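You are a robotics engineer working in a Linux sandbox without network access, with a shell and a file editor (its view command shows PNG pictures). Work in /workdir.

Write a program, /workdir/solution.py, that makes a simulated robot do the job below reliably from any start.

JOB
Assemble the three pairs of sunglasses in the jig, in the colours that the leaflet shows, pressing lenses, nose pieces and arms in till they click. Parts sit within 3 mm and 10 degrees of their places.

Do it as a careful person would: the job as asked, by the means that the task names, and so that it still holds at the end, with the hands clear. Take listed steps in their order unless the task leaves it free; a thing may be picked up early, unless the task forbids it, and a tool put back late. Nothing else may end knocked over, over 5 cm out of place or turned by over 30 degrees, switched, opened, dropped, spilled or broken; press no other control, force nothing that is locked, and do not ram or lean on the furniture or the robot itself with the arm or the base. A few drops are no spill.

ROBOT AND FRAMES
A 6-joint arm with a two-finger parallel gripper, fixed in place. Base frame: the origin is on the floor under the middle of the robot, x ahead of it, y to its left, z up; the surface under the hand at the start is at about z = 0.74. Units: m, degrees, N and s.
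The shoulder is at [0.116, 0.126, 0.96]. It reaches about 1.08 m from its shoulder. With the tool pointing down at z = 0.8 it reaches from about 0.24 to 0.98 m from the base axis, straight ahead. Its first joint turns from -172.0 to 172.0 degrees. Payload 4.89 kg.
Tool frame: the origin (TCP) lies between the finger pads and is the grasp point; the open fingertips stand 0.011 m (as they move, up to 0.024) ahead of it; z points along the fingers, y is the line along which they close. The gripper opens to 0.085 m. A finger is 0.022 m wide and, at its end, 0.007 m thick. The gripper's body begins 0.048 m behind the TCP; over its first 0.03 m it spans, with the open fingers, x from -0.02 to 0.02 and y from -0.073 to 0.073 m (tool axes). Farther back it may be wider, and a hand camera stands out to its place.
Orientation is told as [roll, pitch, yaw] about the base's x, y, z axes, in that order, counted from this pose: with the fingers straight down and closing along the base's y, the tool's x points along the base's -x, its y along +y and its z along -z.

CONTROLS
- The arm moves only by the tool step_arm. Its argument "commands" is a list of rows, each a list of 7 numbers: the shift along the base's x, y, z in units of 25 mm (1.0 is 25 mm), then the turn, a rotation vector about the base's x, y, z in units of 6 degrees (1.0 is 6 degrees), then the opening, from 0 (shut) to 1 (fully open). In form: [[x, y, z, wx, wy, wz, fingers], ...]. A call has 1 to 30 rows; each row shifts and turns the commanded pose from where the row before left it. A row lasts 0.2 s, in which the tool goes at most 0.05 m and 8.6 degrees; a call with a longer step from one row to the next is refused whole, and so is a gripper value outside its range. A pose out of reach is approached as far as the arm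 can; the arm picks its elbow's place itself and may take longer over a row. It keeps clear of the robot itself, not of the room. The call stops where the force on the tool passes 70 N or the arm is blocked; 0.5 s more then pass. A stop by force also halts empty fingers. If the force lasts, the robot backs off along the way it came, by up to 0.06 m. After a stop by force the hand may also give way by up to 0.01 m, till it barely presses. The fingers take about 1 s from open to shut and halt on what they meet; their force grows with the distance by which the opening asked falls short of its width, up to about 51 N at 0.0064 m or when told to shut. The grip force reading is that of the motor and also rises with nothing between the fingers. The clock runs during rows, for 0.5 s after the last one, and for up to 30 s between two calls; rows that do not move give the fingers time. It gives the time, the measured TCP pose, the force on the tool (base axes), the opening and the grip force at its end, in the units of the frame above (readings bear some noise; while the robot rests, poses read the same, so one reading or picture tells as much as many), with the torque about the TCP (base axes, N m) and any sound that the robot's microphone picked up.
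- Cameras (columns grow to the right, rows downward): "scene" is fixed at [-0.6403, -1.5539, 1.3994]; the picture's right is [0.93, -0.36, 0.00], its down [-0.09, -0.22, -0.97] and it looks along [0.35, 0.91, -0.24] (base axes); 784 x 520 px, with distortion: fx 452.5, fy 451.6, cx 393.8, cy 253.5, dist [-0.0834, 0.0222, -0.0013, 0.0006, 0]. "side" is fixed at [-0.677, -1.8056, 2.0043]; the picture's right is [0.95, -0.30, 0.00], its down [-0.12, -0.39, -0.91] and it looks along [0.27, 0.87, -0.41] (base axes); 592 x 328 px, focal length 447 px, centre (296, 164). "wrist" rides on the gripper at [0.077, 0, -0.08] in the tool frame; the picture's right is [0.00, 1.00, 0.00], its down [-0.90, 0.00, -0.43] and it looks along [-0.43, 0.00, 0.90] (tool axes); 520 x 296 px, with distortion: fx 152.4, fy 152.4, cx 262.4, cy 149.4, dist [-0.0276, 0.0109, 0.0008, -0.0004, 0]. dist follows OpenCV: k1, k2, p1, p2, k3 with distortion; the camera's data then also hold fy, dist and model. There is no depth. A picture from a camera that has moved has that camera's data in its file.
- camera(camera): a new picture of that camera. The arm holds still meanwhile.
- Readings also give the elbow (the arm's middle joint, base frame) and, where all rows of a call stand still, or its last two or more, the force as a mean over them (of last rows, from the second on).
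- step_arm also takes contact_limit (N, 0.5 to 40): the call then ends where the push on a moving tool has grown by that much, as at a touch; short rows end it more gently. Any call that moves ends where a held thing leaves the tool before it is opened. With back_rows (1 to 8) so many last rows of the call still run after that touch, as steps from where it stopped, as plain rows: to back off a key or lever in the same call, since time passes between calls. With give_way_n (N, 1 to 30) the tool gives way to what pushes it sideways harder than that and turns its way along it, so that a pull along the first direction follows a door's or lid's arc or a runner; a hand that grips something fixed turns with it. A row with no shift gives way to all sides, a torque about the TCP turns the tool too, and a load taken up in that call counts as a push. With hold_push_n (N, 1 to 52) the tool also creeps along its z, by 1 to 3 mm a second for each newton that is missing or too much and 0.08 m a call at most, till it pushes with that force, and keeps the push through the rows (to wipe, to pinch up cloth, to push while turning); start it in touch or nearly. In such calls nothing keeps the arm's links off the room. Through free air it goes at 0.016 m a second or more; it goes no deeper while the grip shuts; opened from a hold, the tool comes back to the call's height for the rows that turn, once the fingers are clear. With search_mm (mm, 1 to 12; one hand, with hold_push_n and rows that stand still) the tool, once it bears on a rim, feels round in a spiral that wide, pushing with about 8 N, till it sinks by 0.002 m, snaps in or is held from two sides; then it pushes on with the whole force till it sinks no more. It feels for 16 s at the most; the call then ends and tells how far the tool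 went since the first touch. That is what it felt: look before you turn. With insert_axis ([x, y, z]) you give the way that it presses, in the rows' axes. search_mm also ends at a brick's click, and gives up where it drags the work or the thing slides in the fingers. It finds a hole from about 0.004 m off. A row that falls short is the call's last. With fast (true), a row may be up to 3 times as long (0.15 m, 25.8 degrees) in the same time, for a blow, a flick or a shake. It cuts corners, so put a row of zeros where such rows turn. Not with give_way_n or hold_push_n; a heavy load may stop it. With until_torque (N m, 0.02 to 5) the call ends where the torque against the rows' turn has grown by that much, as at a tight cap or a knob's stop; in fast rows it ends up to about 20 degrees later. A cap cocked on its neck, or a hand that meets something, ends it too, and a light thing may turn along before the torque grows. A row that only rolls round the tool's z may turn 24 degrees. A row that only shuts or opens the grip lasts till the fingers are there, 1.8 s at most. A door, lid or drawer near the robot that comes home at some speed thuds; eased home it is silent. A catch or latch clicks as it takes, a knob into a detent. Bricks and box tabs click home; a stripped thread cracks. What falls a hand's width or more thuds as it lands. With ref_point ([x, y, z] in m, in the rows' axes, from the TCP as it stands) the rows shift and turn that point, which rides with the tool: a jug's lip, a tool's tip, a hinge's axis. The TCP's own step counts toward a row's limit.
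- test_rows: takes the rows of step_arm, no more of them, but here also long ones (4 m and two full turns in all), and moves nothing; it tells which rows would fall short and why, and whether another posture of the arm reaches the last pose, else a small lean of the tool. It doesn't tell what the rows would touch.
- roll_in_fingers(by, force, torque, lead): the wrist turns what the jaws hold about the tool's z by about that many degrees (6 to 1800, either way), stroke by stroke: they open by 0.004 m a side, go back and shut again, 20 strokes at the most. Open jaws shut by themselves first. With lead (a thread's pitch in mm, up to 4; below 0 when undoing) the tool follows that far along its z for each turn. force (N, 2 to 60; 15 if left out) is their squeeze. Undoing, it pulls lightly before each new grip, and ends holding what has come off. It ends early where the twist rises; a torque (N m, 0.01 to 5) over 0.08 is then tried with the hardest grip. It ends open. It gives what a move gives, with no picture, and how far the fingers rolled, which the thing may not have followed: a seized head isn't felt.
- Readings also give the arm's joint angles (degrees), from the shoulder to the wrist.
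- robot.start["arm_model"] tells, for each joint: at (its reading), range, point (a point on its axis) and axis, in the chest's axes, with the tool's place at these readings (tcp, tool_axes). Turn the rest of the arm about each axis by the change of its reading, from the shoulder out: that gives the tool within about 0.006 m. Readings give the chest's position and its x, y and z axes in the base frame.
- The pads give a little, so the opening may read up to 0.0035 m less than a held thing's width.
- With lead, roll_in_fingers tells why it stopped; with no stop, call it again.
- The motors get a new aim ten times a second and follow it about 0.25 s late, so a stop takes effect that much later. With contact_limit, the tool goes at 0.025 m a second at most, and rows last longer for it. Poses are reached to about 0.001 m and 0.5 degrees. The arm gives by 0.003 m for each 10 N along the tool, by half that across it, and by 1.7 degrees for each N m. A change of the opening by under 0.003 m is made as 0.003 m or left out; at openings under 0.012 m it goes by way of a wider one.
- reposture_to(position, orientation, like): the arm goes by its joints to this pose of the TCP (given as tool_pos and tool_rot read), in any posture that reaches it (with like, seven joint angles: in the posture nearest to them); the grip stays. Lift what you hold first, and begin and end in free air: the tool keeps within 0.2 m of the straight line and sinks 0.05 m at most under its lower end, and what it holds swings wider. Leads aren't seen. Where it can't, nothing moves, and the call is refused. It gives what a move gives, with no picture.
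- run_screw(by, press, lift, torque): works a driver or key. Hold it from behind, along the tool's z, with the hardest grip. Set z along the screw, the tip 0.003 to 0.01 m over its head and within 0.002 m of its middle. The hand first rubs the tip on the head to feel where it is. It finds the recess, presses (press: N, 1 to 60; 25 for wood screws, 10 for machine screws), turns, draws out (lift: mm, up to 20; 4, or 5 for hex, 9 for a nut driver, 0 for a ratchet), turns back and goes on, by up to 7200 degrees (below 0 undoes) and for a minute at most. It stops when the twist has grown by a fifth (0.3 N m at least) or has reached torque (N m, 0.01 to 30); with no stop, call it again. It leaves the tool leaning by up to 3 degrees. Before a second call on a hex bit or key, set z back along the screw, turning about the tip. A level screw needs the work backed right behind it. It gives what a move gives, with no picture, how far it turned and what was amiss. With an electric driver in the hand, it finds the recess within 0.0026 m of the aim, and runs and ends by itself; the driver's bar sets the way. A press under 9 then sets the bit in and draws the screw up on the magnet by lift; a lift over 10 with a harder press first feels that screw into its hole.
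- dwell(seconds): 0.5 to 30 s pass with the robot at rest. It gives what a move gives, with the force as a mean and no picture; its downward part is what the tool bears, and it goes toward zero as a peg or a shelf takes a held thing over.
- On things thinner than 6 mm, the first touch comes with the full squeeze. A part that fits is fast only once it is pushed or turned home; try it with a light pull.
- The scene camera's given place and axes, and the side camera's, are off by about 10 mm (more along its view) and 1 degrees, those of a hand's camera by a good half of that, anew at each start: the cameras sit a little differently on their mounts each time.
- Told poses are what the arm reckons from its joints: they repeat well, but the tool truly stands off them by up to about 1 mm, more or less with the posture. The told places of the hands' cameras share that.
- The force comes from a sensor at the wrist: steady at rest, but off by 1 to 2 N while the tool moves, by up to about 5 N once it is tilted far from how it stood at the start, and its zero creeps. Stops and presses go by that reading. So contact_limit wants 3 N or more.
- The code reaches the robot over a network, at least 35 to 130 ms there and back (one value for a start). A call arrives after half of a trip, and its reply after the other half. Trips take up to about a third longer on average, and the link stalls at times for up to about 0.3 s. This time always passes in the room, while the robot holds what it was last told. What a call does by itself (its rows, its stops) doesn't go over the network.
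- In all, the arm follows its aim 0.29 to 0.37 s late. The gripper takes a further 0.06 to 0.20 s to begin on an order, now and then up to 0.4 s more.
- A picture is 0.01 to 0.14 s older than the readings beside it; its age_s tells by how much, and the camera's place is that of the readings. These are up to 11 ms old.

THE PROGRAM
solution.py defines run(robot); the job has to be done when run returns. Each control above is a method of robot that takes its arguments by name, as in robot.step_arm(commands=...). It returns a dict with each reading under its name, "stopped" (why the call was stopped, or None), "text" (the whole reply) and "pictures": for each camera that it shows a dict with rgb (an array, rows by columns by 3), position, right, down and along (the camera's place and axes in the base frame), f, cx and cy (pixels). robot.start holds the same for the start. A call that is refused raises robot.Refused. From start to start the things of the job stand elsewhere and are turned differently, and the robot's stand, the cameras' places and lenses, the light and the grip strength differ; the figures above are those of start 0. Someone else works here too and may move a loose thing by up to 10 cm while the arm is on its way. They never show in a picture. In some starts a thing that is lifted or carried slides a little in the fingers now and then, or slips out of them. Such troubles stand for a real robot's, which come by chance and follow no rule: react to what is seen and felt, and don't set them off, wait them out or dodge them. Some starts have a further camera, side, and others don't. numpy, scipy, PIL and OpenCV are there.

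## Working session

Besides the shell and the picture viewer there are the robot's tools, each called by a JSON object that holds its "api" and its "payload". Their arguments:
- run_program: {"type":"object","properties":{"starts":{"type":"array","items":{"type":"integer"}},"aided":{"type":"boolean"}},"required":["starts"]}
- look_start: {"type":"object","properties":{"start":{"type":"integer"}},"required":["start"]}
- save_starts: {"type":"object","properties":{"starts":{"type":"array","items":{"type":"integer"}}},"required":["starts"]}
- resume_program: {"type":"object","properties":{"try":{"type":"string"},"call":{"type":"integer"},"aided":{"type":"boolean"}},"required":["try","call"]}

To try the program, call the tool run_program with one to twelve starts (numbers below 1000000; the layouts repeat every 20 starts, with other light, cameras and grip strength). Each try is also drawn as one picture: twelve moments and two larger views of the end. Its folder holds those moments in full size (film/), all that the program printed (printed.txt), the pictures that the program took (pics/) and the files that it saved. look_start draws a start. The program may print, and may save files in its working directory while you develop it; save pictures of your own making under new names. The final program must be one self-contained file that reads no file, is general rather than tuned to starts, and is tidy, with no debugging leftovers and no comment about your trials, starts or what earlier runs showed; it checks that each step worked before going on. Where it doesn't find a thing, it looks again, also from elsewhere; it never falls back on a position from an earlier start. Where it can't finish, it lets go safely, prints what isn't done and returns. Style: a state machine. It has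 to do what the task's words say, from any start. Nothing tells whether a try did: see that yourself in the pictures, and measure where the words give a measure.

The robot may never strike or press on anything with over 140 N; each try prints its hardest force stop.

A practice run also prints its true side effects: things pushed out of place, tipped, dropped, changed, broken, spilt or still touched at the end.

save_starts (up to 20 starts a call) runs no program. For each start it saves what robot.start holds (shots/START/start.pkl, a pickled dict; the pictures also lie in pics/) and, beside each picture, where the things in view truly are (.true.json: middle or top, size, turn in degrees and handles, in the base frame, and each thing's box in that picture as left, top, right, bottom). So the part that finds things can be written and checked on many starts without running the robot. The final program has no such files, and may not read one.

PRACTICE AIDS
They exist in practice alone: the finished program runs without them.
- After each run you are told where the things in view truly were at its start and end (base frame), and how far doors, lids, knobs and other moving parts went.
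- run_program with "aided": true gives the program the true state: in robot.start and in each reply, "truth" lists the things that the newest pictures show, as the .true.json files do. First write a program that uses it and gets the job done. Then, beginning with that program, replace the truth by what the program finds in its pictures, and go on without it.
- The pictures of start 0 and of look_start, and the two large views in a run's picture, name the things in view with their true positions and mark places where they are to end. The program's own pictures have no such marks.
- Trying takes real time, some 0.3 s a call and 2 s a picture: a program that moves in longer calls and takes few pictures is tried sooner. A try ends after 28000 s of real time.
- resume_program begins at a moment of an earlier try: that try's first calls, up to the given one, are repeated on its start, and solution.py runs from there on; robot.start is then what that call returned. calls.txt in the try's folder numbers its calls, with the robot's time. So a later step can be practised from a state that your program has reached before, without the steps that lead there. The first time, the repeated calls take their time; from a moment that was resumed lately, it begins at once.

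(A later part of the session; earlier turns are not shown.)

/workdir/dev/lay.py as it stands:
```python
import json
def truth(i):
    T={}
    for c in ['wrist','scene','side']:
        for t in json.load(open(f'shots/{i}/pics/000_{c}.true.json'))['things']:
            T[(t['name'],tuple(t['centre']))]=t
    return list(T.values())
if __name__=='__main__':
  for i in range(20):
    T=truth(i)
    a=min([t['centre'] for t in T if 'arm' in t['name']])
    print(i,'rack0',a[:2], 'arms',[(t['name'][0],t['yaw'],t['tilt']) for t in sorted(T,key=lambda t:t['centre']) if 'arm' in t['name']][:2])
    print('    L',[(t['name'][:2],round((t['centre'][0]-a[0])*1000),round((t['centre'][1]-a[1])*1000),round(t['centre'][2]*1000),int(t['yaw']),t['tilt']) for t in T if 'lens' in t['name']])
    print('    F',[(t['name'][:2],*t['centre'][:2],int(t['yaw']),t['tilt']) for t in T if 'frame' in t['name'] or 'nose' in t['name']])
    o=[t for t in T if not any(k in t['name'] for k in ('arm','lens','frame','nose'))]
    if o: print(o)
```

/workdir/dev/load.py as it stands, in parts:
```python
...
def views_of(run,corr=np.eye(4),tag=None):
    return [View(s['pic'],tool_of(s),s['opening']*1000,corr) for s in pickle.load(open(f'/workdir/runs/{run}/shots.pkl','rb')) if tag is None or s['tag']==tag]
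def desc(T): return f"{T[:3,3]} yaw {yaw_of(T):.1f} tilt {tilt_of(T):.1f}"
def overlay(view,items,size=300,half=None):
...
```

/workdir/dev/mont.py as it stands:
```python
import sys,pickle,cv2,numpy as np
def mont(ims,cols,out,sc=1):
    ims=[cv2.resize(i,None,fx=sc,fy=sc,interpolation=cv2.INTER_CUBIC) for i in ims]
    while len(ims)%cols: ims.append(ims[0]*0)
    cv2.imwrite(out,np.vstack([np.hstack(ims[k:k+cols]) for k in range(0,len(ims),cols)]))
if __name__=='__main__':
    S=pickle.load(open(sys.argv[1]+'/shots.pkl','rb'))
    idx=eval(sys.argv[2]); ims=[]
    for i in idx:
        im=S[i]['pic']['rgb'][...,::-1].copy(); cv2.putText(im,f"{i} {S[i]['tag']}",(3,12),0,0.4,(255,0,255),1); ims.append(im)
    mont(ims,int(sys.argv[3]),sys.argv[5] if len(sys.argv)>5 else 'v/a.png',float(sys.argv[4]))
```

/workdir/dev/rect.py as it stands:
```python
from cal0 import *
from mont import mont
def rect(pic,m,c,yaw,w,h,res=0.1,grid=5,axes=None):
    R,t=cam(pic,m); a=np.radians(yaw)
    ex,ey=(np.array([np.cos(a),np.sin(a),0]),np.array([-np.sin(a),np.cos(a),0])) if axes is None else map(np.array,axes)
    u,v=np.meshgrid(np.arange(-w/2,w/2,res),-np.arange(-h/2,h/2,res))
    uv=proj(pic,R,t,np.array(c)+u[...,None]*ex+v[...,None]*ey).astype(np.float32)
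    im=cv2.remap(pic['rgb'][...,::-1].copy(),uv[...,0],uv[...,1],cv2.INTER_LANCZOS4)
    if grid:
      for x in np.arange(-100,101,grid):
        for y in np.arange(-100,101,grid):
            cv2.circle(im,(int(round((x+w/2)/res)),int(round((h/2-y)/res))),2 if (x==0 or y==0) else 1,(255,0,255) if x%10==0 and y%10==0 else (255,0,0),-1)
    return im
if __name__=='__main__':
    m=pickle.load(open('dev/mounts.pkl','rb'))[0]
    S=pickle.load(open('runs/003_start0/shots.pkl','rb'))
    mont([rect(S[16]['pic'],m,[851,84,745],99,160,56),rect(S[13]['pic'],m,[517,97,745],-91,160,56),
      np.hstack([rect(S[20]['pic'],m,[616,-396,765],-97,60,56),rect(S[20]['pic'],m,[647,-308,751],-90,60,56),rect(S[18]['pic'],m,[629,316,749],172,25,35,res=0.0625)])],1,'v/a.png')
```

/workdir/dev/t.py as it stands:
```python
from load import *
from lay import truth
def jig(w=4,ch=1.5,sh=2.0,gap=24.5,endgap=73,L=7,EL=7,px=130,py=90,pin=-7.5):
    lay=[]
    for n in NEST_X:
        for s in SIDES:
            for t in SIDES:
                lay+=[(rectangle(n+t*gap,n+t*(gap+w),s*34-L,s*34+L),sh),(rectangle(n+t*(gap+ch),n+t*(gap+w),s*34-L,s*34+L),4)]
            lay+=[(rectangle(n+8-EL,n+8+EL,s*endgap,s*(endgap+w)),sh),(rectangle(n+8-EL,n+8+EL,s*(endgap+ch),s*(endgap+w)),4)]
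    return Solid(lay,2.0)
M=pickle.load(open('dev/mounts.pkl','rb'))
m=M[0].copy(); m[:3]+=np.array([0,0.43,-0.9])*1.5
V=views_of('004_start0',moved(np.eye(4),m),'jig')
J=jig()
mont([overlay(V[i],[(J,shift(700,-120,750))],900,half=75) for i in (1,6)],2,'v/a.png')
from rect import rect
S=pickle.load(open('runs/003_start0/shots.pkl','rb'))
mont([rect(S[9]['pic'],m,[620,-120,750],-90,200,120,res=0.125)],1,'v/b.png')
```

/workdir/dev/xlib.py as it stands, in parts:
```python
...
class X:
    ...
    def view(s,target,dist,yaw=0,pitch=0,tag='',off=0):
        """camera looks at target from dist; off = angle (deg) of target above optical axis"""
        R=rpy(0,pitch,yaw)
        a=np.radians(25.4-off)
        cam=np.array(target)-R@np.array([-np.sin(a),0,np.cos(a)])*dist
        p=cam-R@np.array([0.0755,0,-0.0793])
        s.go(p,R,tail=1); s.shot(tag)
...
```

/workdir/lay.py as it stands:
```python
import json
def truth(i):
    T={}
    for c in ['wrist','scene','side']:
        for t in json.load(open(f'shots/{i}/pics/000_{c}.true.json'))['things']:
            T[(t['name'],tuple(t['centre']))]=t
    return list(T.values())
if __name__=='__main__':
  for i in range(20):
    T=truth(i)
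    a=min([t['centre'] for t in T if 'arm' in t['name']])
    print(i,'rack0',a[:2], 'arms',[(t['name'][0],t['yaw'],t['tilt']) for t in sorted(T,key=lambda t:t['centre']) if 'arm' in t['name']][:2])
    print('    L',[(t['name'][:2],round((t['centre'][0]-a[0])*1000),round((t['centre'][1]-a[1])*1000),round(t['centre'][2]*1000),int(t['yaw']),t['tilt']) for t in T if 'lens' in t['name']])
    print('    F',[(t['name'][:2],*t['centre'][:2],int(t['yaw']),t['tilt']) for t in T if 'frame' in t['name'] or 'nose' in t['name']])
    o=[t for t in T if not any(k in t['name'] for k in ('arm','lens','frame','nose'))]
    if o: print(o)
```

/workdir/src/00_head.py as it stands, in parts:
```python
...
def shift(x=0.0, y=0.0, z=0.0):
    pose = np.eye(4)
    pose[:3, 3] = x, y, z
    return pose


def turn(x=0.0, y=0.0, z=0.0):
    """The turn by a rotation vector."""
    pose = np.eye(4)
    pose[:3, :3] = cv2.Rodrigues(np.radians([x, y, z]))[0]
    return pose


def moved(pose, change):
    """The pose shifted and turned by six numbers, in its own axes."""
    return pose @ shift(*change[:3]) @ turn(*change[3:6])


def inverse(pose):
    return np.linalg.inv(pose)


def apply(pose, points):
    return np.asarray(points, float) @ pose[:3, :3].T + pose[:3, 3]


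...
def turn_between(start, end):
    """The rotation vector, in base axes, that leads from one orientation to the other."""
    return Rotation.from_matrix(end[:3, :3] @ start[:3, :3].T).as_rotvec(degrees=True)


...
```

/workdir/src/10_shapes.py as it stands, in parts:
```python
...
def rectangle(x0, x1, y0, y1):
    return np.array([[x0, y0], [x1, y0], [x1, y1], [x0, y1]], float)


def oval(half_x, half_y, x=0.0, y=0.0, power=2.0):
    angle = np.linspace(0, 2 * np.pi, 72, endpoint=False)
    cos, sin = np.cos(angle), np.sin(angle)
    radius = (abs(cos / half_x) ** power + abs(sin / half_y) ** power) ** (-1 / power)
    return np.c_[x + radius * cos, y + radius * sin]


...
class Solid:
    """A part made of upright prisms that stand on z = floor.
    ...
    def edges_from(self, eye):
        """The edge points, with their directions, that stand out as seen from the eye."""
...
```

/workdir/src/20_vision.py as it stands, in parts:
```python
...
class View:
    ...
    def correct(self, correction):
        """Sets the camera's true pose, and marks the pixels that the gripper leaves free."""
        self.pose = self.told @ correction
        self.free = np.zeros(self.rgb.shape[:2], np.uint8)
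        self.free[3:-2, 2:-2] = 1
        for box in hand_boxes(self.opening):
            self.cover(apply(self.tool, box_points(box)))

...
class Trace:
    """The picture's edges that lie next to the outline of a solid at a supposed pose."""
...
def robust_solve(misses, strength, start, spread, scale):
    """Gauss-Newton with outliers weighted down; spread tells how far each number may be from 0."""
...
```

View /workdir/start0/pics/000_wrist.png

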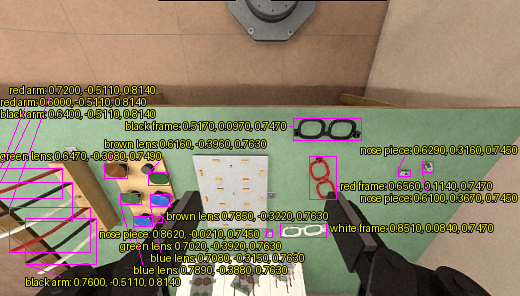

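View /workdir/start0/pics/000_scene.png

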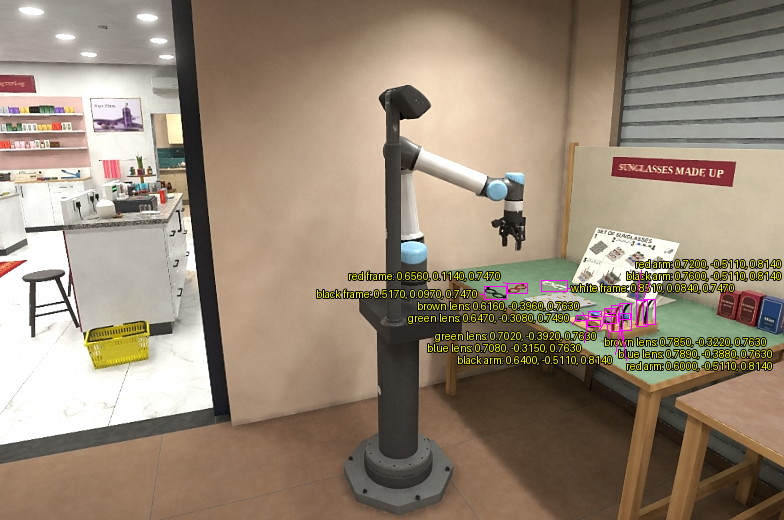

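```bash
cd /workdir && python dev/mont.py runs/003_start0 "[1,2,3,4,5,6,7,8,9]" 3 1.2 && python dev/lay.py | cut -c1-330
```

```text
0 rack0 [0.6, -0.511] arms [('r', 0.0, 2), ('b', 0.0, 2)]
    L [('gr', 47, 203, 749, -90, 0), ('gr', 102, 119, 763, -93, 0), ('br', 16, 115, 763, -97, 0), ('br', 185, 189, 763, -90, 0), ('bl', 108, 196, 763, -98, 0), ('bl', 189, 123, 763, -88, 0)]
    F [('bl', 0.517, 0.097, -91, 0), ('re', 0.656, 0.114, 25, 0), ('wh', 0.851, 0.084, 99, 0), ('no', 0.629, 0.316, 172, 0), ('no', 0.61, 0.367, -48, 0), ('no', 0.862, -0.021, 60, 0)]
1 rack0 [0.65, -0.461] arms [('r', 0.0, 2), ('b', 0.0, 2)]
    L [('gr', 15, 188, 763, -90, 0), ('gr', 100, 123, 763, -90, 0), ('br', 8, 112, 763, -89, 35), ('br', 180, 201, 762, -91, 32), ('bl', 100, 188, 763, -90, 0), ('bl', 185, 117, 763, -96, 0)]
    F [('bl', 0.696, 0.134, -93, 0), ('re', 0.588, 0.257, 52, 0), ('wh', 0.924, 0.1, 21, 0), ('no', 0.78, 0.107, -4, 0), ('no', 0.577, 0.113, 56, 0), ('no', 0.794, 0.272, 122, 0)]
2 rack0 [0.6, -0.461] arms [('r', 0.0, 2), ('b', 0.0, 2)]
    L [('gr', 9, 201, 762, -94, 31), ('gr', 100, 124, 763, -90, 0), ('br', 15, 134, 763, -85, 0), ('br', 183, 201, 763, -86, 34), ('bl', 91, 197, 763, -98, 36), ('bl', 181, 121, 763, -93, 0)]
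    F [('bl', 0.628, 0.308, 70, 0), ('re', 0.541, 0.155, -34, 0), ('wh', 0.984, 0.244, -95, 0), ('no', 0.549, 0.062, 158, 0), ('no', 0.644, 0.138, -162, 0), ('no', 0.829, 0.073, 83, 0)]
3 rack0 [0.5, -0.461] arms [('r', 0.0, 2), ('b', 0.0, 2)]
    L [('gr', 17, 198, 763, -93, 0), ('gr', 126, 115, 757, -85, 23), ('br', 20, 119, 763, -79, 0), ('bl', 103, 192, 763, -82, 0), ('bl', 185, 123, 763, -90, 0)]
    F [('bl', 0.442, 0.058, 83, 0), ('re', 0.472, 0.329, -111, 0), ('wh', 0.668, 0.241, -104, 0), ('no', 0.541, 0.162, -157, 0), ('no', 0.599, 0.08, 55, 0)]
4 rack0 [0.5, -0.461] arms [('r', 0.0, 2), ('b', 0.0, 2)]
    L [('gr', 44, 193, 756, -95, 23), ('gr', 100, 124, 763, -90, 0), ('br', 12, 124, 763, -83, 0), ('br', 190, 196, 763, -92, 0), ('bl', 103, 197, 763, -83, 0), ('bl', 190, 117, 763, -86, 0)]
    F [('bl', 0.597, 0.203, -89, 0), ('re', 0.503, 0.426, -90, 0), ('wh', 0.677, 0.093, -87, 0), ('no', 0.411, -0.047, -59, 0), ('no', 0.412, 0.282, -100, 0), ('no', 0.493, 0.228, 33, 0)]
5 rack0 [0.6, -0.511] arms [('r', 0.0, 2), ('b', 0.0, 2)]
    L [('gr', 12, 190, 763, -92, 0), ('gr', 105, 116, 763, -86, 0), ('br', 47, 116, 749, -98, 0), ('br', 192, 200, 762, -82, 34), ('bl', 96, 197, 763, -87, 0), ('bl', 181, 119, 763, -98, 0)]
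    F [('bl', 0.683, 0.015, 19, 0), ('re', 0.518, 0.094, -84, 0), ('wh', 0.663, 0.339, -137, 0), ('no', 0.725, 0.183, -45, 0), ('no', 0.714, 0.137, -130, 0)]
6 rack0 [0.5, -0.511] arms [('r', 0.0, 2), ('b', 0.0, 2)]
    L [('gr', 43, 197, 756, -85, 23), ('gr', 107, 112, 763, -100, 36), ('br', 15, 123, 763, -90, 0), ('br', 185, 198, 763, -98, 0), ('bl', 100, 188, 763, -90, 0), ('bl', 186, 120, 763, -87, 0)]
    F [('bl', 0.655, 0.101, -124, 0), ('re', 0.511, 0.16, 112, 0), ('wh', 0.719, 0.293, 77, 0), ('no', 0.561, 0.358, 18, 0), ('no', 0.65, 0.263, -170, 0), ('no', 0.581, 0.268, 55, 0)]
7 rack0 [0.55, -0.411] arms [('r', 0.0, 2), ('b', 0.0, 2)]
    L [('gr', 46, 201, 749, -92, 0), ('gr', 99, 118, 763, -102, 0), ('br', 22, 129, 763, -106, 0), ('br', 163, 196, 758, -90, 26), ('bl', 100, 188, 763, -90, 0), ('bl', 185, 123, 763, -90, 0)]
    F [('bl', 0.877, -0.033, -101, 0), ('re', 0.572, 0.501, -176, 0), ('wh', 0.834, 0.216, -9, 0), ('no', 0.644, 0.143, 55, 0), ('no', 0.558, 0.246, -16, 0), ('no', 0.756, 0.32, 56, 0)]
8 rack0 [0.5, -0.411] arms [('r', 0.0, 2), ('b', 0.0, 2)]
    L [('gr', 15, 188, 763, -90, 0), ('gr', 120, 113, 758, -93, 28), ('br', 7, 112, 763, -90, 33), ('br', 185, 188, 763, -90, 0), ('bl', 72, 194, 757, -81, 25), ('bl', 195, 114, 762, -97, 34)]
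    F [('bl', 0.496, 0.307, 87, 0), ('re', 0.438, 0.006, 66, 0), ('wh', 0.739, 0.17, -171, 0), ('no', 0.755, 0.309, -171, 0), ('no', 0.581, 0.342, 77, 0), ('no', 0.608, 0.165, -176, 0)]
9 rack0 [0.65, -0.511] arms [('r', 0.0, 2), ('b', 0.0, 2)]
    L [('gr', 16, 197, 763, -100, 0), ('gr', 100, 123, 763, -90, 0), ('br', 21, 119, 763, -84, 0), ('br', 185, 188, 763, -90, 0), ('bl', 100, 188, 763, -90, 0), ('bl', 185, 123, 763, -90, 0)]
    F [('bl', 0.583, -0.102, -106, 0), ('re', 0.757, 0.083, -71, 0), ('wh', 0.704, 0.304, -169, 0)]
10 rack0 [0.55, -0.561] arms [('r', 0.0, 2), ('b', 0.0, 2)]
    L [('gr', 7, 197, 763, -84, 0), ('gr', 105, 119, 763, -89, 0), ('br', 45, 113, 749, -98, 0), ('br', 185, 189, 763, -90, 0), ('bl', 99, 187, 763, -95, 0), ('bl', 185, 124, 763, -90, 0)]
    F [('bl', 0.77, 0.223, -179, 0), ('re', 0.54, 0.039, -150, 0), ('wh', 0.714, 0.069, 175, 0), ('no', 0.612, 0.213, -114, 0), ('no', 0.462, 0.211, -8, 0), ('no', 0.515, 0.146, 45, 0)]
11 rack0 [0.5, -0.561] arms [('r', 0.0, 2), ('b', 0.0, 2)]
    L [('gr', 15, 188, 763, -90, 0), ('gr', 100, 124, 763, -90, 0), ('br', 11, 117, 763, -93, 0), ('br', 180, 199, 763, -84, 0), ('bl', 119, 200, 758, -85, 27), ('bl', 178, 116, 763, -91, 0)]
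    F [('bl', 0.563, 0.101, 165, 0), ('re', 0.552, 0.269, -53, 0), ('wh', 0.737, -0.027, -161, 0), ('no', 0.492, 0.021, 149, 0), ('no', 0.422, -0.099, 65, 0)]
12 rack0 [0.6, -0.511] arms [('r', 0.0, 2), ('b', 0.0, 2)]
    L [('gr', 10, 194, 763, -93, 0), ('gr', 100, 124, 763, -90, 0), ('br', 17, 117, 763, -94, 0), ('br', 185, 189, 763, -90, 0), ('bl', 100, 189, 763, -90, 0), ('bl', 178, 112, 763, -86, 35)]
    F [('bl', 0.744, 0.279, 94, 0), ('re', 0.613, 0.208, -54, 0), ('wh', 0.905, 0.173, -161, 0), ('no', 0.619, 0.018, -92, 0), ('no', 0.86, -0.094, -88, 0)]
13 rack0 [0.55, -0.511] arms [('r', 0.0, 2), ('b', 0.0, 2)]
    L [('gr', 15, 188, 763, -90, 0), ('gr', 101, 117, 763, -92, 0), ('br', 5, 114, 763, -87, 34), ('br', 185, 189, 763, -90, 0), ('bl', 100, 189, 763, -90, 0), ('bl', 184, 110, 763, -90, 34)]
    F [('bl', 0.559, 0.198, -172, 0), ('re', 0.519, -0.016, 58, 0), ('wh', 0.801, 0.153, -20, 0), ('no', 0.564, 0.353, -101, 0), ('no', 0.63, 0.293, 157, 0)]
14 rack0 [0.6, -0.411] arms [('r', 0.0, 2), ('b', 0.0, 2)]
    L [('gr', 15, 188, 763, -90, 0), ('gr', 75, 112, 757, -89, 23), ('br', 15, 123, 763, -90, 0), ('br', 178, 197, 763, -87, 0), ('bl', 95, 188, 763, -80, 0), ('bl', 153, 114, 749, -86, 0)]
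    F [('bl', 0.586, 0.478, -155, 0), ('re', 0.828, 0.279, -18, 0), ('wh', 0.593, 0.145, 76, 0), ('no', 0.543, 0.362, 107, 0), ('no', 0.513, 0.072, 82, 0)]
15 rack0 [0.5, -0.411] arms [('r', 0.0, 2), ('b', 0.0, 2)]
    L [('gr', 15, 188, 763, -90, 0), ('gr', 76, 114, 757, -90, 24), ('br', 15, 114, 763, -80, 0), ('br', 185, 188, 763, -90, 0), ('bl', 96, 192, 763, -96, 0), ('bl', 185, 123, 763, -90, 0)]
    F [('bl', 0.596, 0.123, 178, 0), ('re', 0.642, 0.502, -135, 0), ('wh', 0.794, 0.223, -109, 0), ('no', 0.549, 0.271, -28, 0), ('no', 0.62, 0.32, 114, 0), ('no', 0.414, 0.173, -158, 0)]
16 rack0 [0.6, -0.511] arms [('r', 0.0, 2), ('b', 0.0, 2)]
    L [('gr', 15, 188, 763, -90, 0), ('gr', 107, 116, 763, -77, 0), ('br', 19, 113, 763, -90, 0), ('br', 187, 192, 763, -95, 0), ('bl', 102, 199, 763, -97, 0), ('bl', 185, 120, 763, -94, 0)]
    F [('bl', 0.71, 0.105, 92, 0), ('re', 0.629, 0.104, -83, 0), ('wh', 0.8, 0.279, -131, 0), ('no', 0.529, 0.103, -63, 0), ('no', 0.504, 0.178, -31, 0), ('no', 0.546, -0.1, -117, 0)]
17 rack0 [0.6, -0.561] arms [('r', 0.0, 2), ('b', 0.0, 2)]
    L [('gr', 10, 196, 763, -87, 0), ('gr', 91, 112, 762, -88, 32), ('br', 16, 125, 763, -83, 0), ('br', 187, 192, 763, -90, 0), ('bl', 93, 200, 763, -96, 34), ('bl', 180, 114, 763, -83, 0)]
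    F [('bl', 0.793, 0.077, -40, 0), ('re', 0.612, 0.28, -31, 0), ('wh', 0.872, -0.184, 77, 0), ('no', 0.637, -0.006, 75, 0)]
18 rack0 [0.5, -0.411] arms [('r', 0.0, 2), ('b', 0.0, 2)]
    L [('gr', 15, 189, 763, -90, 0), ('gr', 100, 124, 763, -90, 0), ('br', 11, 120, 763, -85, 0), ('br', 185, 189, 763, -90, 0), ('bl', 74, 201, 757, -97, 23), ('bl', 185, 124, 763, -90, 0)]
    F [('bl', 0.617, 0.235, -77, 0), ('re', 0.474, 0.213, -34, 0), ('wh', 0.745, 0.114, -172, 0), ('no', 0.513, 0.402, 42, 0), ('no', 0.469, -0.008, 4, 0), ('no', 0.654, 0.393, 72, 0)]
19 rack0 [0.65, -0.461] arms [('r', 0.0, 2), ('b', 0.0, 2)]
    L [('gr', 23, 198, 763, -85, 36), ('gr', 91, 115, 763, -81, 35), ('br', 20, 120, 763, -96, 0), ('br', 185, 188, 763, -90, 0), ('bl', 96, 184, 763, -85, 0), ('bl', 185, 123, 763, -90, 0)]
    F [('bl', 0.837, 0.405, -74, 0), ('re', 0.622, 0.162, 6, 0), ('wh', 0.658, 0.09, 180, 0), ('no', 0.764, 0.246, -117, 0)]
```

View /workdir/v/a.png

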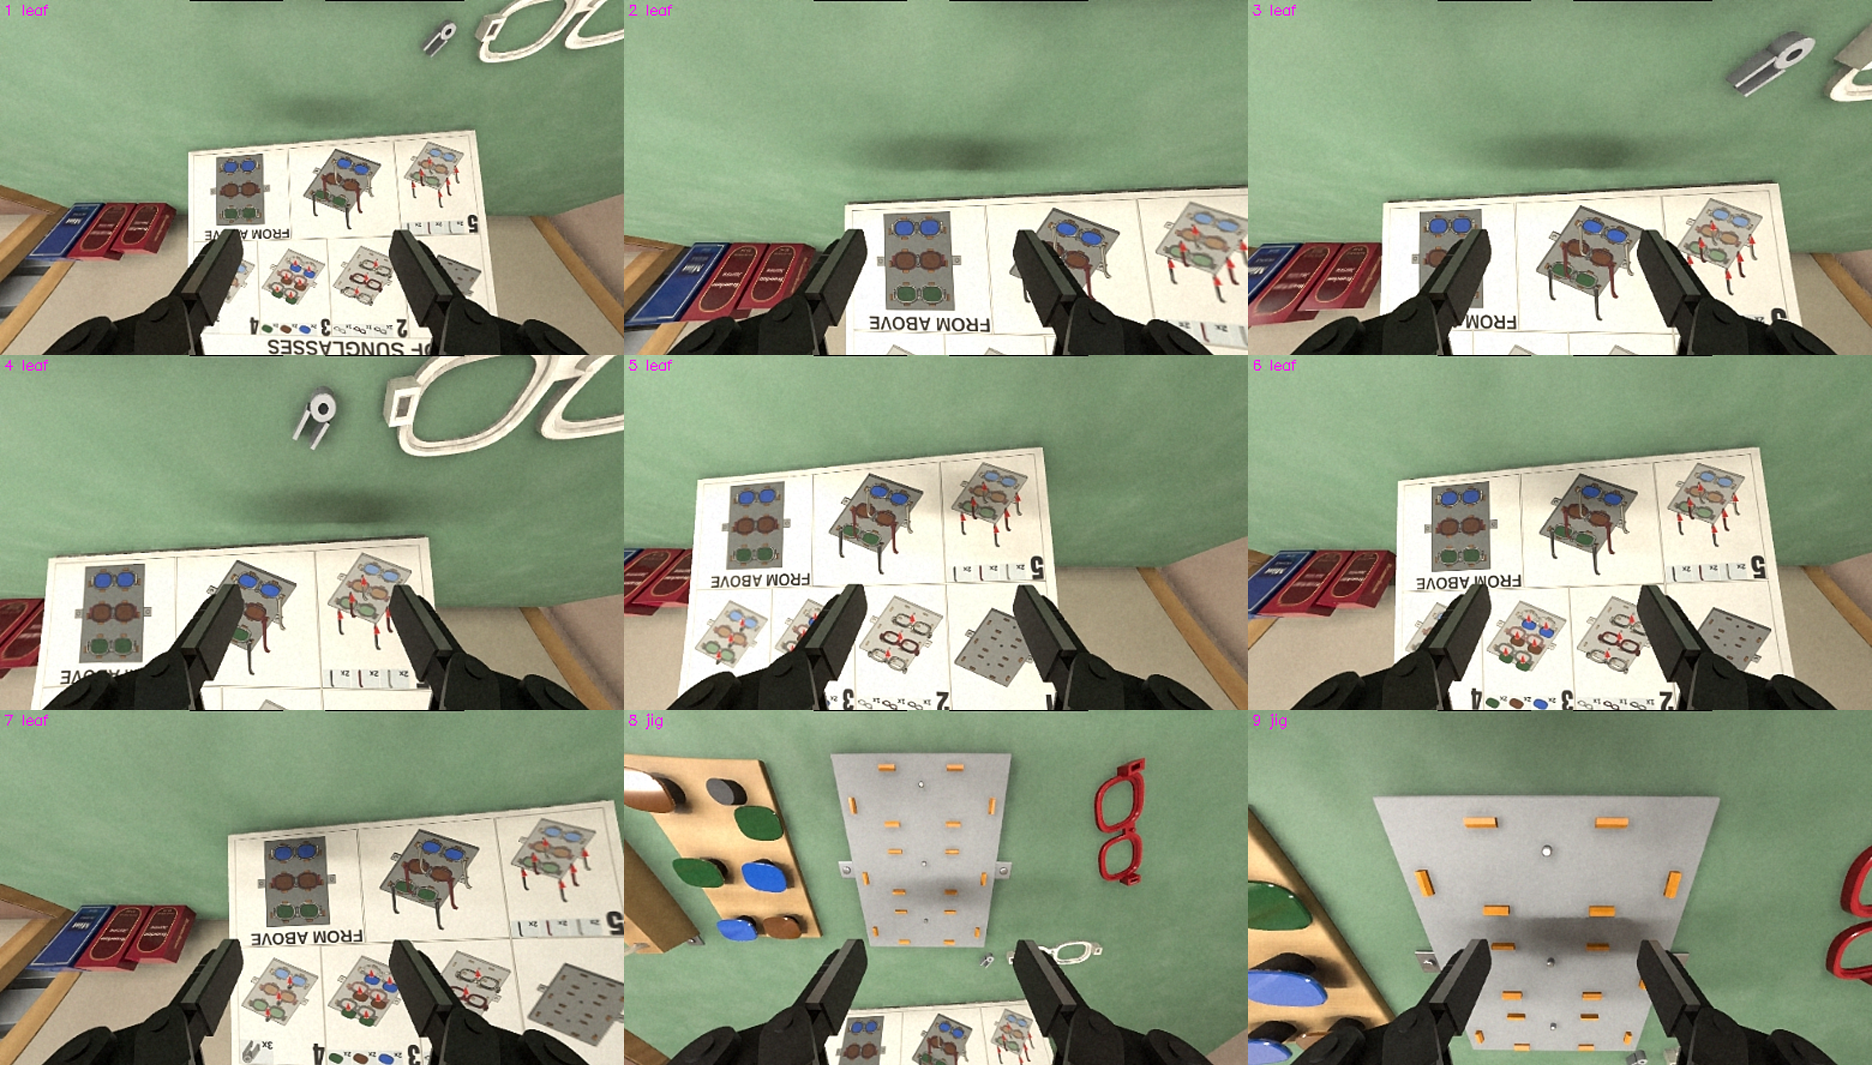

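```bash
cd /workdir && PYTHONPATH=dev python dev/t.py
```

```text
Traceback (most recent call last):
  File "/workdir/dev/t.py", line 1, in <module>
    from load import *
  File "/workdir/dev/load.py", line 4, in <module>
    for _f in sorted(glob.glob('/workdir/src/*.py')): exec(compile(open(_f).read(),_f,'exec'))
                                                      ~~~~^^^^^^^^^^^^^^^^^^^^^^^^^^^^^^^^^^^^
  File "/workdir/src/00_head.py", line 10, in <module>
    import cv2
ModuleNotFoundError: No module named 'cv2'
```

View /workdir/v/a.png

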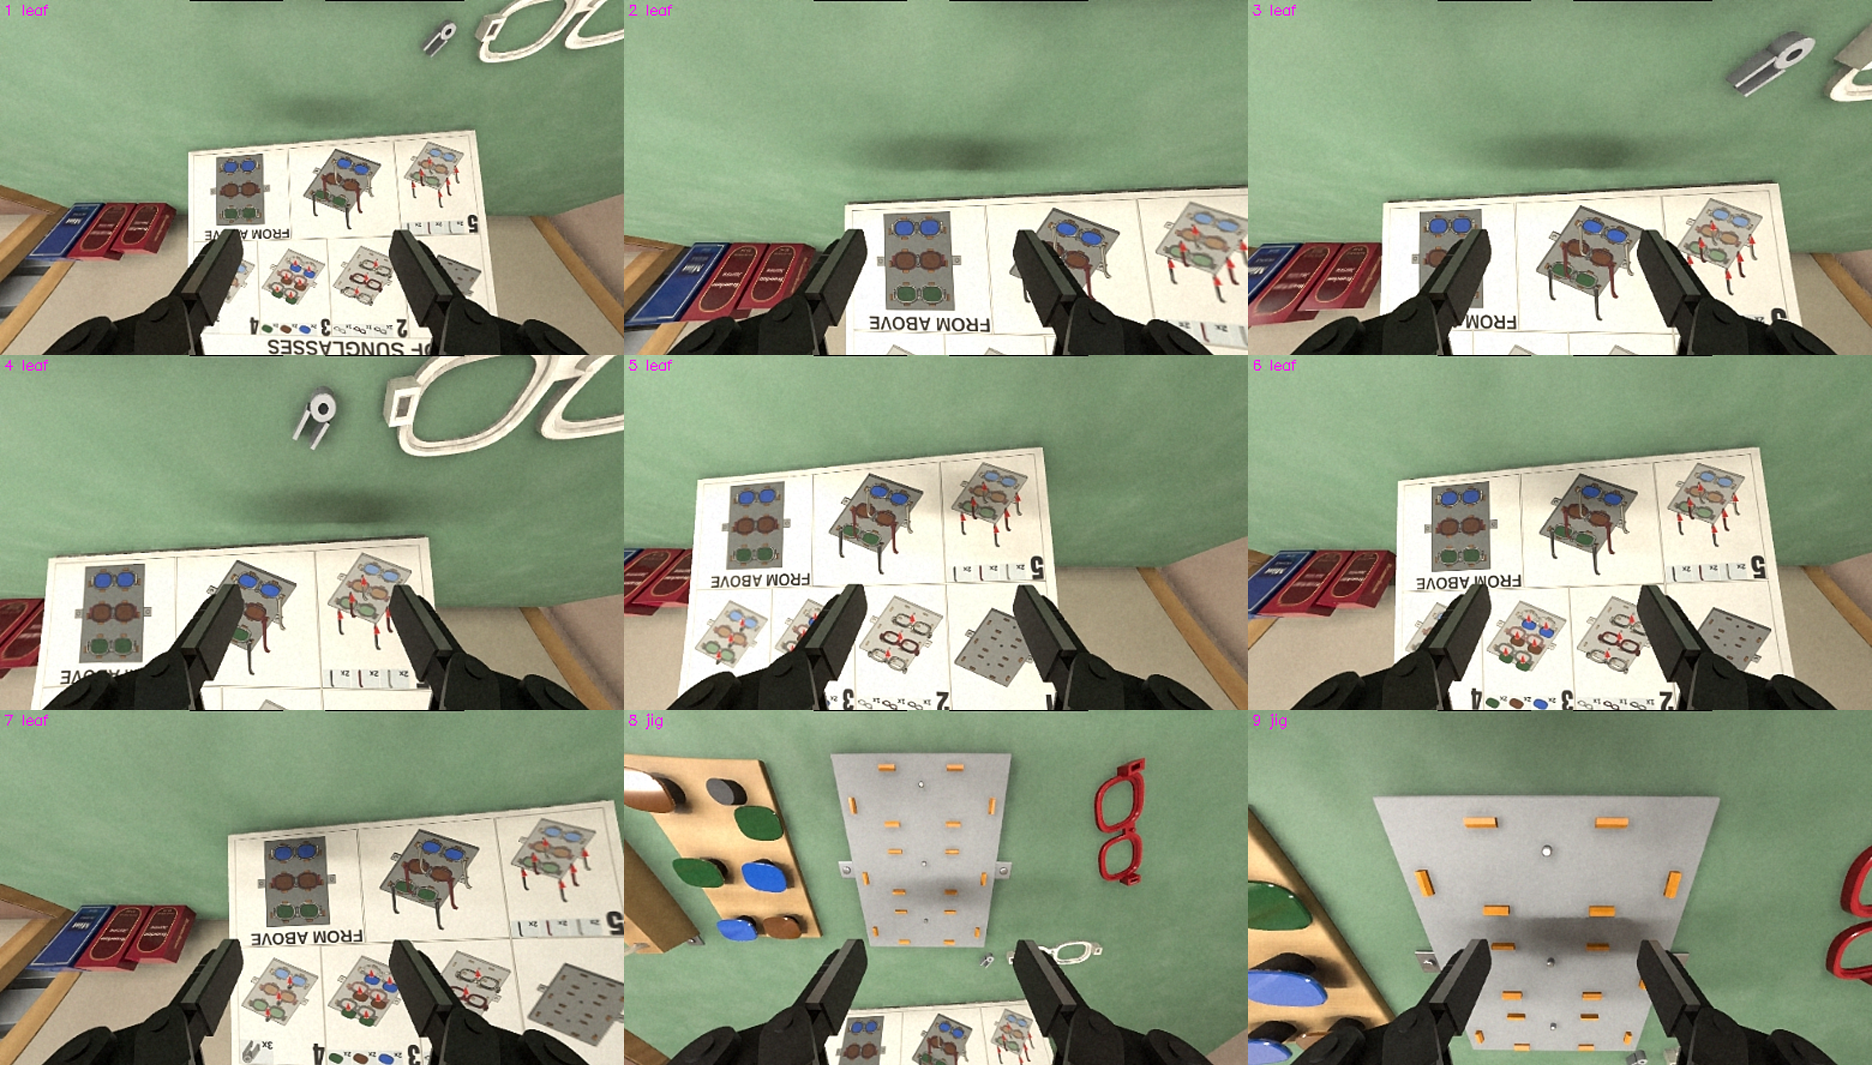

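View /workdir/v/b.png

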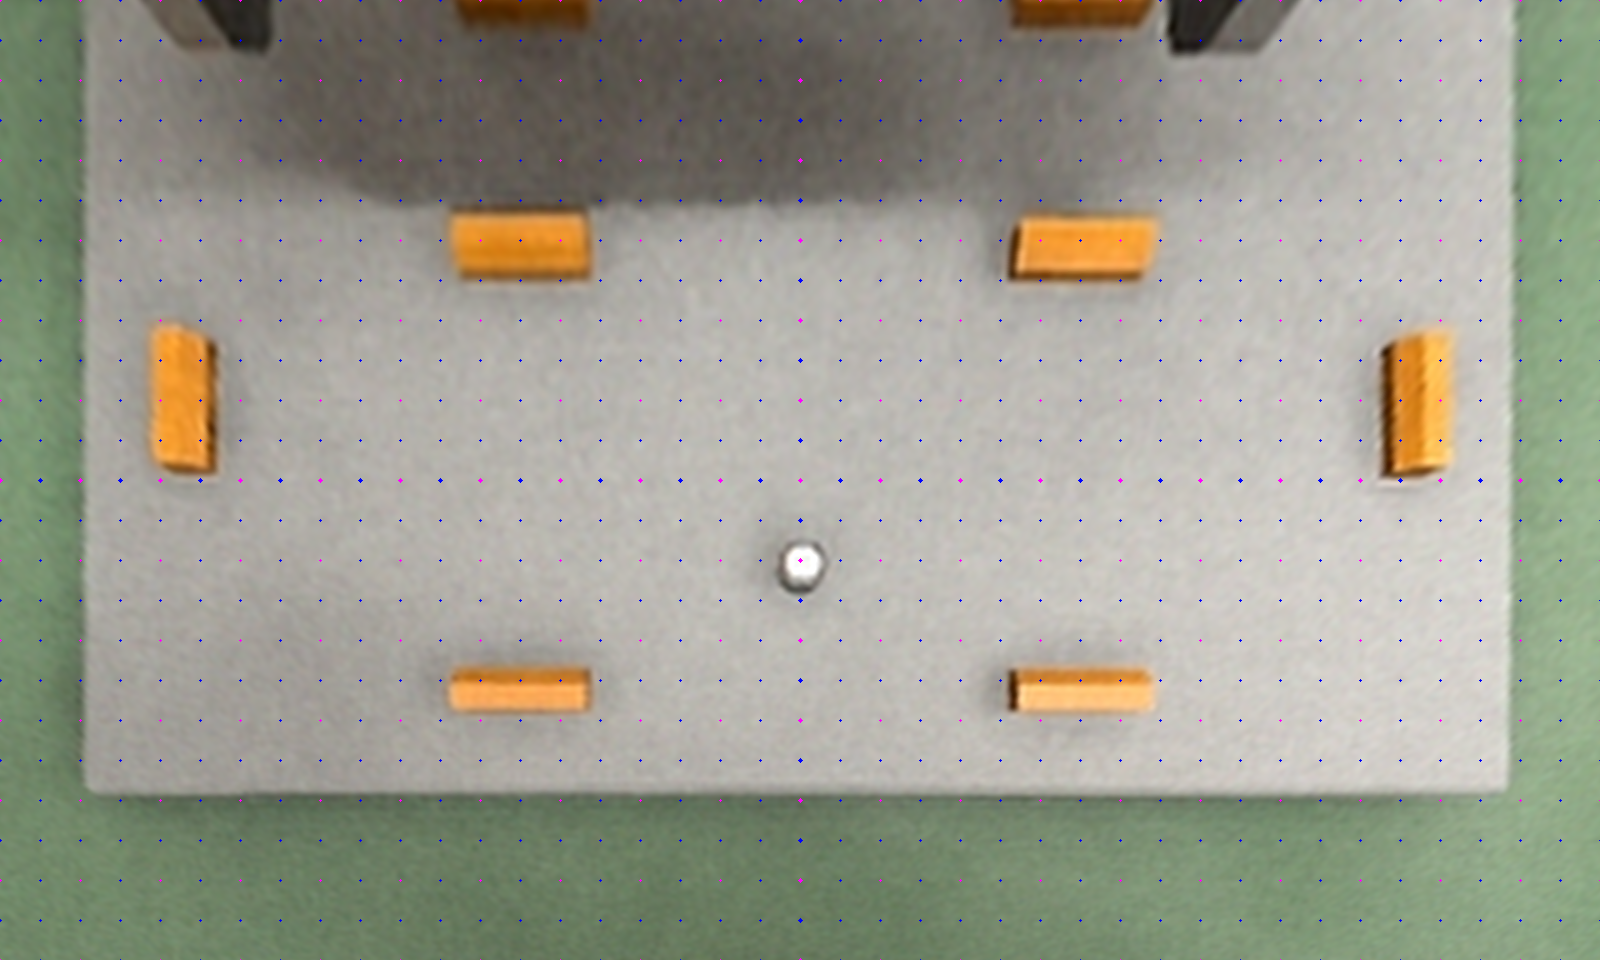

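```bash
cd /workdir && python - <<'E'
import pickle
s=pickle.load(open('shots/0/start.pkl','rb'))
print(s.keys()); print(s['arm_model'])
for i in (3,7,12): 
    s=pickle.load(open(f'shots/{i}/start.pkl','rb')); print(s['tool_pos'],s['tool_rot'],s['joint angles'],s['chest position'])
E
cat > dev/refine.py <<'E'
from load import *
def refine(make,params,groups,iters=3,spread=LEVEL,reach=1.5,prior=2.0,corr=None,cspread=(5,5,5,1,1,1)):
    """groups: list of [pose,views]; params dict. Jointly refines dims, poses and (optionally) mount."""
    names=list(params)
    for it in range(iters):
        S=make(**params); D=[]
        from scipy.spatial import cKDTree
        tr=[];disp=[]
        alt=[make(**{**params,n:params[n]+0.15},fine=True) for n in names]
        base=make(**params,fine=True)
        def off(A,p):
            d,j=cKDTree(A.points).query(p); v=A.points[j]-p; v-=A.directions[j]*(v*A.directions[j]).sum(1)[:,None]; return v*(d<0.6)[:,None]
        for g,(pose,views) in enumerate(groups):
            for v in views:
                t=Trace(v,S.edges_from(apply(inverse(pose),v.pose[:3,3])),pose,reach)
                if len(t.points): tr.append((g,t,t.points.copy(),np.array([(off(A,t.points)-off(base,t.points))/0.15 for A in alt]).reshape(len(alt),len(t.points),3)))
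        n=len(names)
        def misses(x):
            out=[]
            for g,t,p,d in tr:
                t.points=p+np.tensordot(x[:n],d,1)
                out.append(t.misses(moved(groups[g][0],x[n+6+6*g:n+12+6*g]),moved(t.view.pose,x[n:n+6])))
            return np.concatenate(out)
        st=np.concatenate([t.strength for _,t,_,_ in tr])
        sp=np.r_[[prior]*n,np.array(cspread)*(corr is not None),np.tile(spread,len(groups))]
        x=robust_solve(misses,st,np.zeros(len(sp)),sp,0.8)
        e=misses(x)
        for k,nm in enumerate(names): params[nm]+=x[k]
        for g in range(len(groups)): groups[g][0]=moved(groups[g][0],x[n+6+6*g:n+12+6*g])
        if corr is not None:
            corr=moved(corr,x[n:n+6])
            for _,views in groups:
                for v in views: v.correct(corr)
    print({k:round(float(v),2) for k,v in params.items()},'med',np.median(abs(e[st>.5])).round(3),[desc(g[0]) for g in groups[:4]])
    return params,corr
E
cat > dev/t.py <<'E'
from refine import *
from lay import truth
def jig(w=5,ch=2,sh=2.0,gap=24.5,endgap=73,L=8,ey=8,ly=34,top=4,pitch=85,fine=False):
    lay=[]
    for n in (-pitch,0,pitch):
        for s in SIDES:
            for t in SIDES:
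                lay+=[(rectangle(n+t*gap,n+t*(gap+w),s*ly-L,s*ly+L),sh),(rectangle(n+t*(gap+ch),n+t*(gap+w),s*ly-L,s*ly+L),top)]
            lay+=[(rectangle(n+ey-L,n+ey+L,s*endgap,s*(endgap+w)),sh),(rectangle(n+ey-L,n+ey+L,s*(endgap+ch),s*(endgap+w)),top)]
    return Solid(lay,0.2 if fine else 2.0)
M=pickle.load(open('dev/mounts.pkl','rb')); C={}
for s in (0,7,18):
    m=M[s].copy(); m[:3]+=np.array([0,0.43,-0.9])*1.5
    corr=moved(np.eye(4),m)
    V=views_of(f'004_start{s}',corr,'jig')
    a=np.array(min([t['centre'] for t in truth(s) if 'arm' in t['name']]))*1000
    G=[[shift(a[0]+105,a[1]+391,750),V]]
    p,corr=refine(jig,dict(w=5,sh=2.0,gap=24.5,endgap=73,L=8,ey=8,ly=34,top=4,pitch=85),G,corr=corr,iters=4,spread=(20,20,0,0,0,5))
    print(corr[:3,3],turn_between(np.eye(4),corr),m); C[s]=corr
    if s==0: mont([overlay(V[i],[(jig(**p),G[0][0])],700,half=75) for i in (1,6)],2,'v/a.png')
pickle.dump(C,open('dev/corr.pkl','wb'))
E
time python dev/t.py
```

```text
dict_keys(['stopped', 'text', 't', 'tool_pos', 'tool_rot', 'force', 'moment', 'opening', 'finger_force', 'joint angles', 'elbow', 'chest position', 'chest axes', 'pictures', 'arm_model'])
{'at': [-23.78, -7.45, 0.0, 118.81, 111.35, 90.01, -23.77], 'range': [[-170.0, 170.0], [-95.0, 112.0], [0.0, 0.0], [2.0, 164.0], [-66.0, 273.0], [-170.0, 170.0], [-175.0, 175.0]], 'point': [[0.06, 0.0, 0.0], [0.1156, 0.1263, 0.0], [0.1156, 0.1263, 0.0], [0.0124, 0.0286, 0.4214], [0.3465, -0.1185, 0.2787], [0.3977, -0.0023, 0.2787], [0.4892, -0.0427, 0.1787]], 'axis': [[0.0, 0.0, 1.0], [0.4031, 0.9151, 0.0], [0.0, 0.0, 0.0], [0.4031, 0.9151, 0.0], [-0.4031, -0.9151, 0.0], [-0.9151, 0.4031, 0.0], [-0.0001, -0.0002, -1.0]], 'slides': [False, False, False, False, False, False, False], 'tcp': [0.4892, -0.0427, 0.0366], 'tool_axes':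 [[-1.0, 0.0, 0.0001], [0.0, 1.0, -0.0002], [-0.0001, -0.0002, -1.0]]}
[0.2354, -0.5562, 1.0359] [0.0, 0.0, 0.0] [-85.8, 11.9, 0.0, 92.6, 104.5, 90.0, -85.8] [0.0002, 0.0, 0.9601]
[0.5342, 0.1687, 1.0048] [0.0, 0.0, 0.0] [4.2, 2.5, 0.0, 108.1, 110.5, 90.0, 4.2] [0.0, -0.0, 0.9599]
[0.3103, -0.3412, 1.0027] [0.0, 0.0, 0.0] [-72.2, -9.0, 0.0, 119.1, 110.1, 90.0, -72.2] [0.0, 0.0, 0.9598]
{'w': 5.27, 'sh': 1.43, 'gap': 24.04, 'endgap': 72.04, 'L': 8.07, 'ey': 7.96, 'ly': 33.83, 'top': 3.73, 'pitch': 84.71} med 0.197 ['[ 705.18 -119.74  750.  ] yaw -0.1 tilt 0.0']
[-1.26 -6.08 11.03] [-0.25 -0.1  -0.28] [-1.27 -5.62 10.18 -0.26 -0.11 -0.25]
{'w': 5.26, 'sh': 1.55, 'gap': 24.18, 'endgap': 72.27, 'L': 8.03, 'ey': 7.99, 'ly': 33.93, 'top': 3.67, 'pitch': 84.86} med 0.187 ['[654.68 -20.05 750.  ] yaw 0.0 tilt 0.0']
[-4.77 -2.38 -5.26] [-0.27 -0.42 -0.04] [-5.16 -1.93 -5.8  -0.24 -0.32  0.03]
{'w': 5.2, 'sh': 1.84, 'gap': 24.23, 'endgap': 72.43, 'L': 7.98, 'ey': 8.01, 'ly': 33.98, 'top': 3.8, 'pitch': 84.99} med 0.181 ['[605.33 -19.99 750.  ] yaw -0.0 tilt 0.0']
[-0.89 -5.79 -8.13] [0.09 0.1  0.06] [-1.08 -5.32 -8.81  0.1   0.15  0.09]
real	0m15.167s
user	0m15.011s
sys	0m0.585s
```

```bash
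cd /workdir && cat > dev/t.py <<'E'
from refine import *
corr=pickle.load(open('dev/corr.pkl','rb'))[0]
def frame(ox=29.5,oy=23.5,ix=22,iy=16,rx=34,top=4.8,ledge=1.9,b0=5,b1=15,sx=67,sy=8,sw=5,sl=7,st=12.9,po=3.2,pi=3.2,fine=False):
    return Solid([(rectangle(-9, 9, b0, b1), top), (oval(2, 2, 0, PEG_Y), PEG_TOP)]
              + [layer for side in SIDES for layer in (
                  (oval(ox, oy, side * rx, power=po), top),
                  (oval(25.5, 19.5, side * rx, power=LENS_POWER), ledge),
                  (oval(ix, iy, side * rx, power=pi), 0),
                  (rectangle(-sw, sw, -sl, sl) + [side * sx, sy], st))], 0.2 if fine else 2.0)
def lens(a=25,b=19,t=2.9,p=3.2,fine=False): return Solid([(oval(a,b,power=p),t)],0.2 if fine else 1.5,floor=-t/2)
def nose(r=6,h=2.3,top=9,pt=9,x0=4.2,x1=6.2,y0=-19.5,y1=-4,fine=False):
    return Solid([(oval(r, r), top), (oval(h, h), 0)]+ [(rectangle(side * x0, side * x1, y0, y1), top) for side in SIDES],0.2 if fine else 0.8, crisp_top=True)
V=views_of('005_start0',corr); W=views_of('003_start0',corr)
G=[[shift(851,84,740)@turn(z=99),V[17:27]+[W[16]]],[shift(517,97,740)@turn(z=-91),[W[13]]],[shift(656,114,740)@turn(z=25),W[13:16]]]
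for g in G:
    t=time.time(); s=fit(FRAME,g[0],g[1]); print(desc(s.pose),s.quality,time.time()-t); g[0]=s.pose
p,_=refine(frame,dict(ox=29.5,oy=23.5,ix=22,iy=16,rx=34,top=4.8,ledge=1.9,b0=5,b1=15,sx=67,sy=8,sw=5,sl=7,st=12.9,po=3.2,pi=3.2),G,spread=(9,9,1,0,0,9))
ims=[overlay(V[i],[(frame(**p),G[0][0])],450) for i in (17,20,24)]+[overlay(W[14],[(frame(**p),G[2][0])],450)]
G=[[shift(616,-396,763.5)@turn(z=-97),V[12:17]+W[20:22]],[shift(647,-308,749.5)@turn(z=-90),V[12:17]+W[20:22]],[shift(708,-315,763.5)@turn(z=-98),V[12:17]+W[20:22]]]
for g in G:
    s=fit(LENS,g[0],g[1],LOOSE); print(desc(s.pose),s.quality); g[0]=s.pose
p,_=refine(lens,dict(a=25,b=19,t=2.9,p=3.2),G,spread=LOOSE)
ims+=[overlay(V[i],[(lens(**p),G[k][0])],450) for i,k in ((12,0),(14,1))]
G=[[shift(629,316,740)@turn(z=172)@shift(y=7),V[27:37]],[shift(610,367,740)@turn(z=-48)@shift(y=7),V[27:37]]]
for g in G:
    s=fit(NOSE,g[0],g[1]); print(desc(s.pose),s.quality); g[0]=s.pose
p,_=refine(nose,dict(r=6,h=2.3,top=9,x0=4.2,x1=6.2,y0=-19.5,y1=-4),G)
ims+=[overlay(V[i],[(nose(**p),G[0][0])],450) for i in (27,28,30,32,34,36)]
mont(ims,4,'v/a.png')
E
time python dev/t.py
```

```text
[851.47  84.16 740.  ] yaw 98.4 tilt 0.0 0.6102282944102252 0.16834640502929688
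[516.64  97.53 740.  ] yaw -91.3 tilt 0.0 0.6135887059024497 0.018166542053222656
[655.77 113.8  740.  ] yaw 24.5 tilt 0.0 0.6780925449856948 0.04478883743286133
{'ox': 29.45, 'oy': 23.46, 'ix': 22.57, 'iy': 16.68, 'rx': 33.83, 'top': 4.41, 'ledge': 1.78, 'b0': 5.22, 'b1': 14.74, 'sx': 66.5, 'sy': 7.89, 'sw': 4.99, 'sl': 7.06, 'st': 12.86, 'po': 2.98, 'pi': 2.99} med 0.218 ['[851.52  84.12 740.21] yaw 98.4 tilt 0.0', '[516.82  97.45 740.29] yaw -91.2 tilt 0.0', '[655.85 113.71 739.79] yaw 24.5 tilt 0.0']
[ 616.11 -396.31  762.45] yaw -96.0 tilt 2.0 0.6643412318914111
[ 646.4  -308.24  748.11] yaw -90.8 tilt 2.8 0.693725628785026
[ 708.37 -315.16  762.92] yaw -97.7 tilt 2.8 0.6231161032903817
{'a': 24.85, 'b': 18.94, 't': 1.28, 'p': 2.95} med 0.256 ['[ 616.31 -395.74  763.15] yaw -97.3 tilt 1.0', '[ 646.8  -308.43  749.14] yaw -90.2 tilt 0.2', '[ 708.05 -315.39  763.44] yaw -98.0 tilt 0.8']
[628.02 308.99 740.  ] yaw 172.0 tilt 0.0 0.5768502496850668
[615.47 371.88 740.  ] yaw -47.8 tilt 0.0 0.6758980580169858
{'r': 5.61, 'h': 2.27, 'top': 9.12, 'x0': 4.12, 'x1': 6.18, 'y0': -18.95, 'y1': -3.97} med 0.362 ['[627.9  308.95 740.  ] yaw 171.6 tilt 0.0', '[615.53 371.82 740.  ] yaw -47.8 tilt 0.0']
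real	0m5.948s
user	0m5.747s
sys	0m0.284s
```

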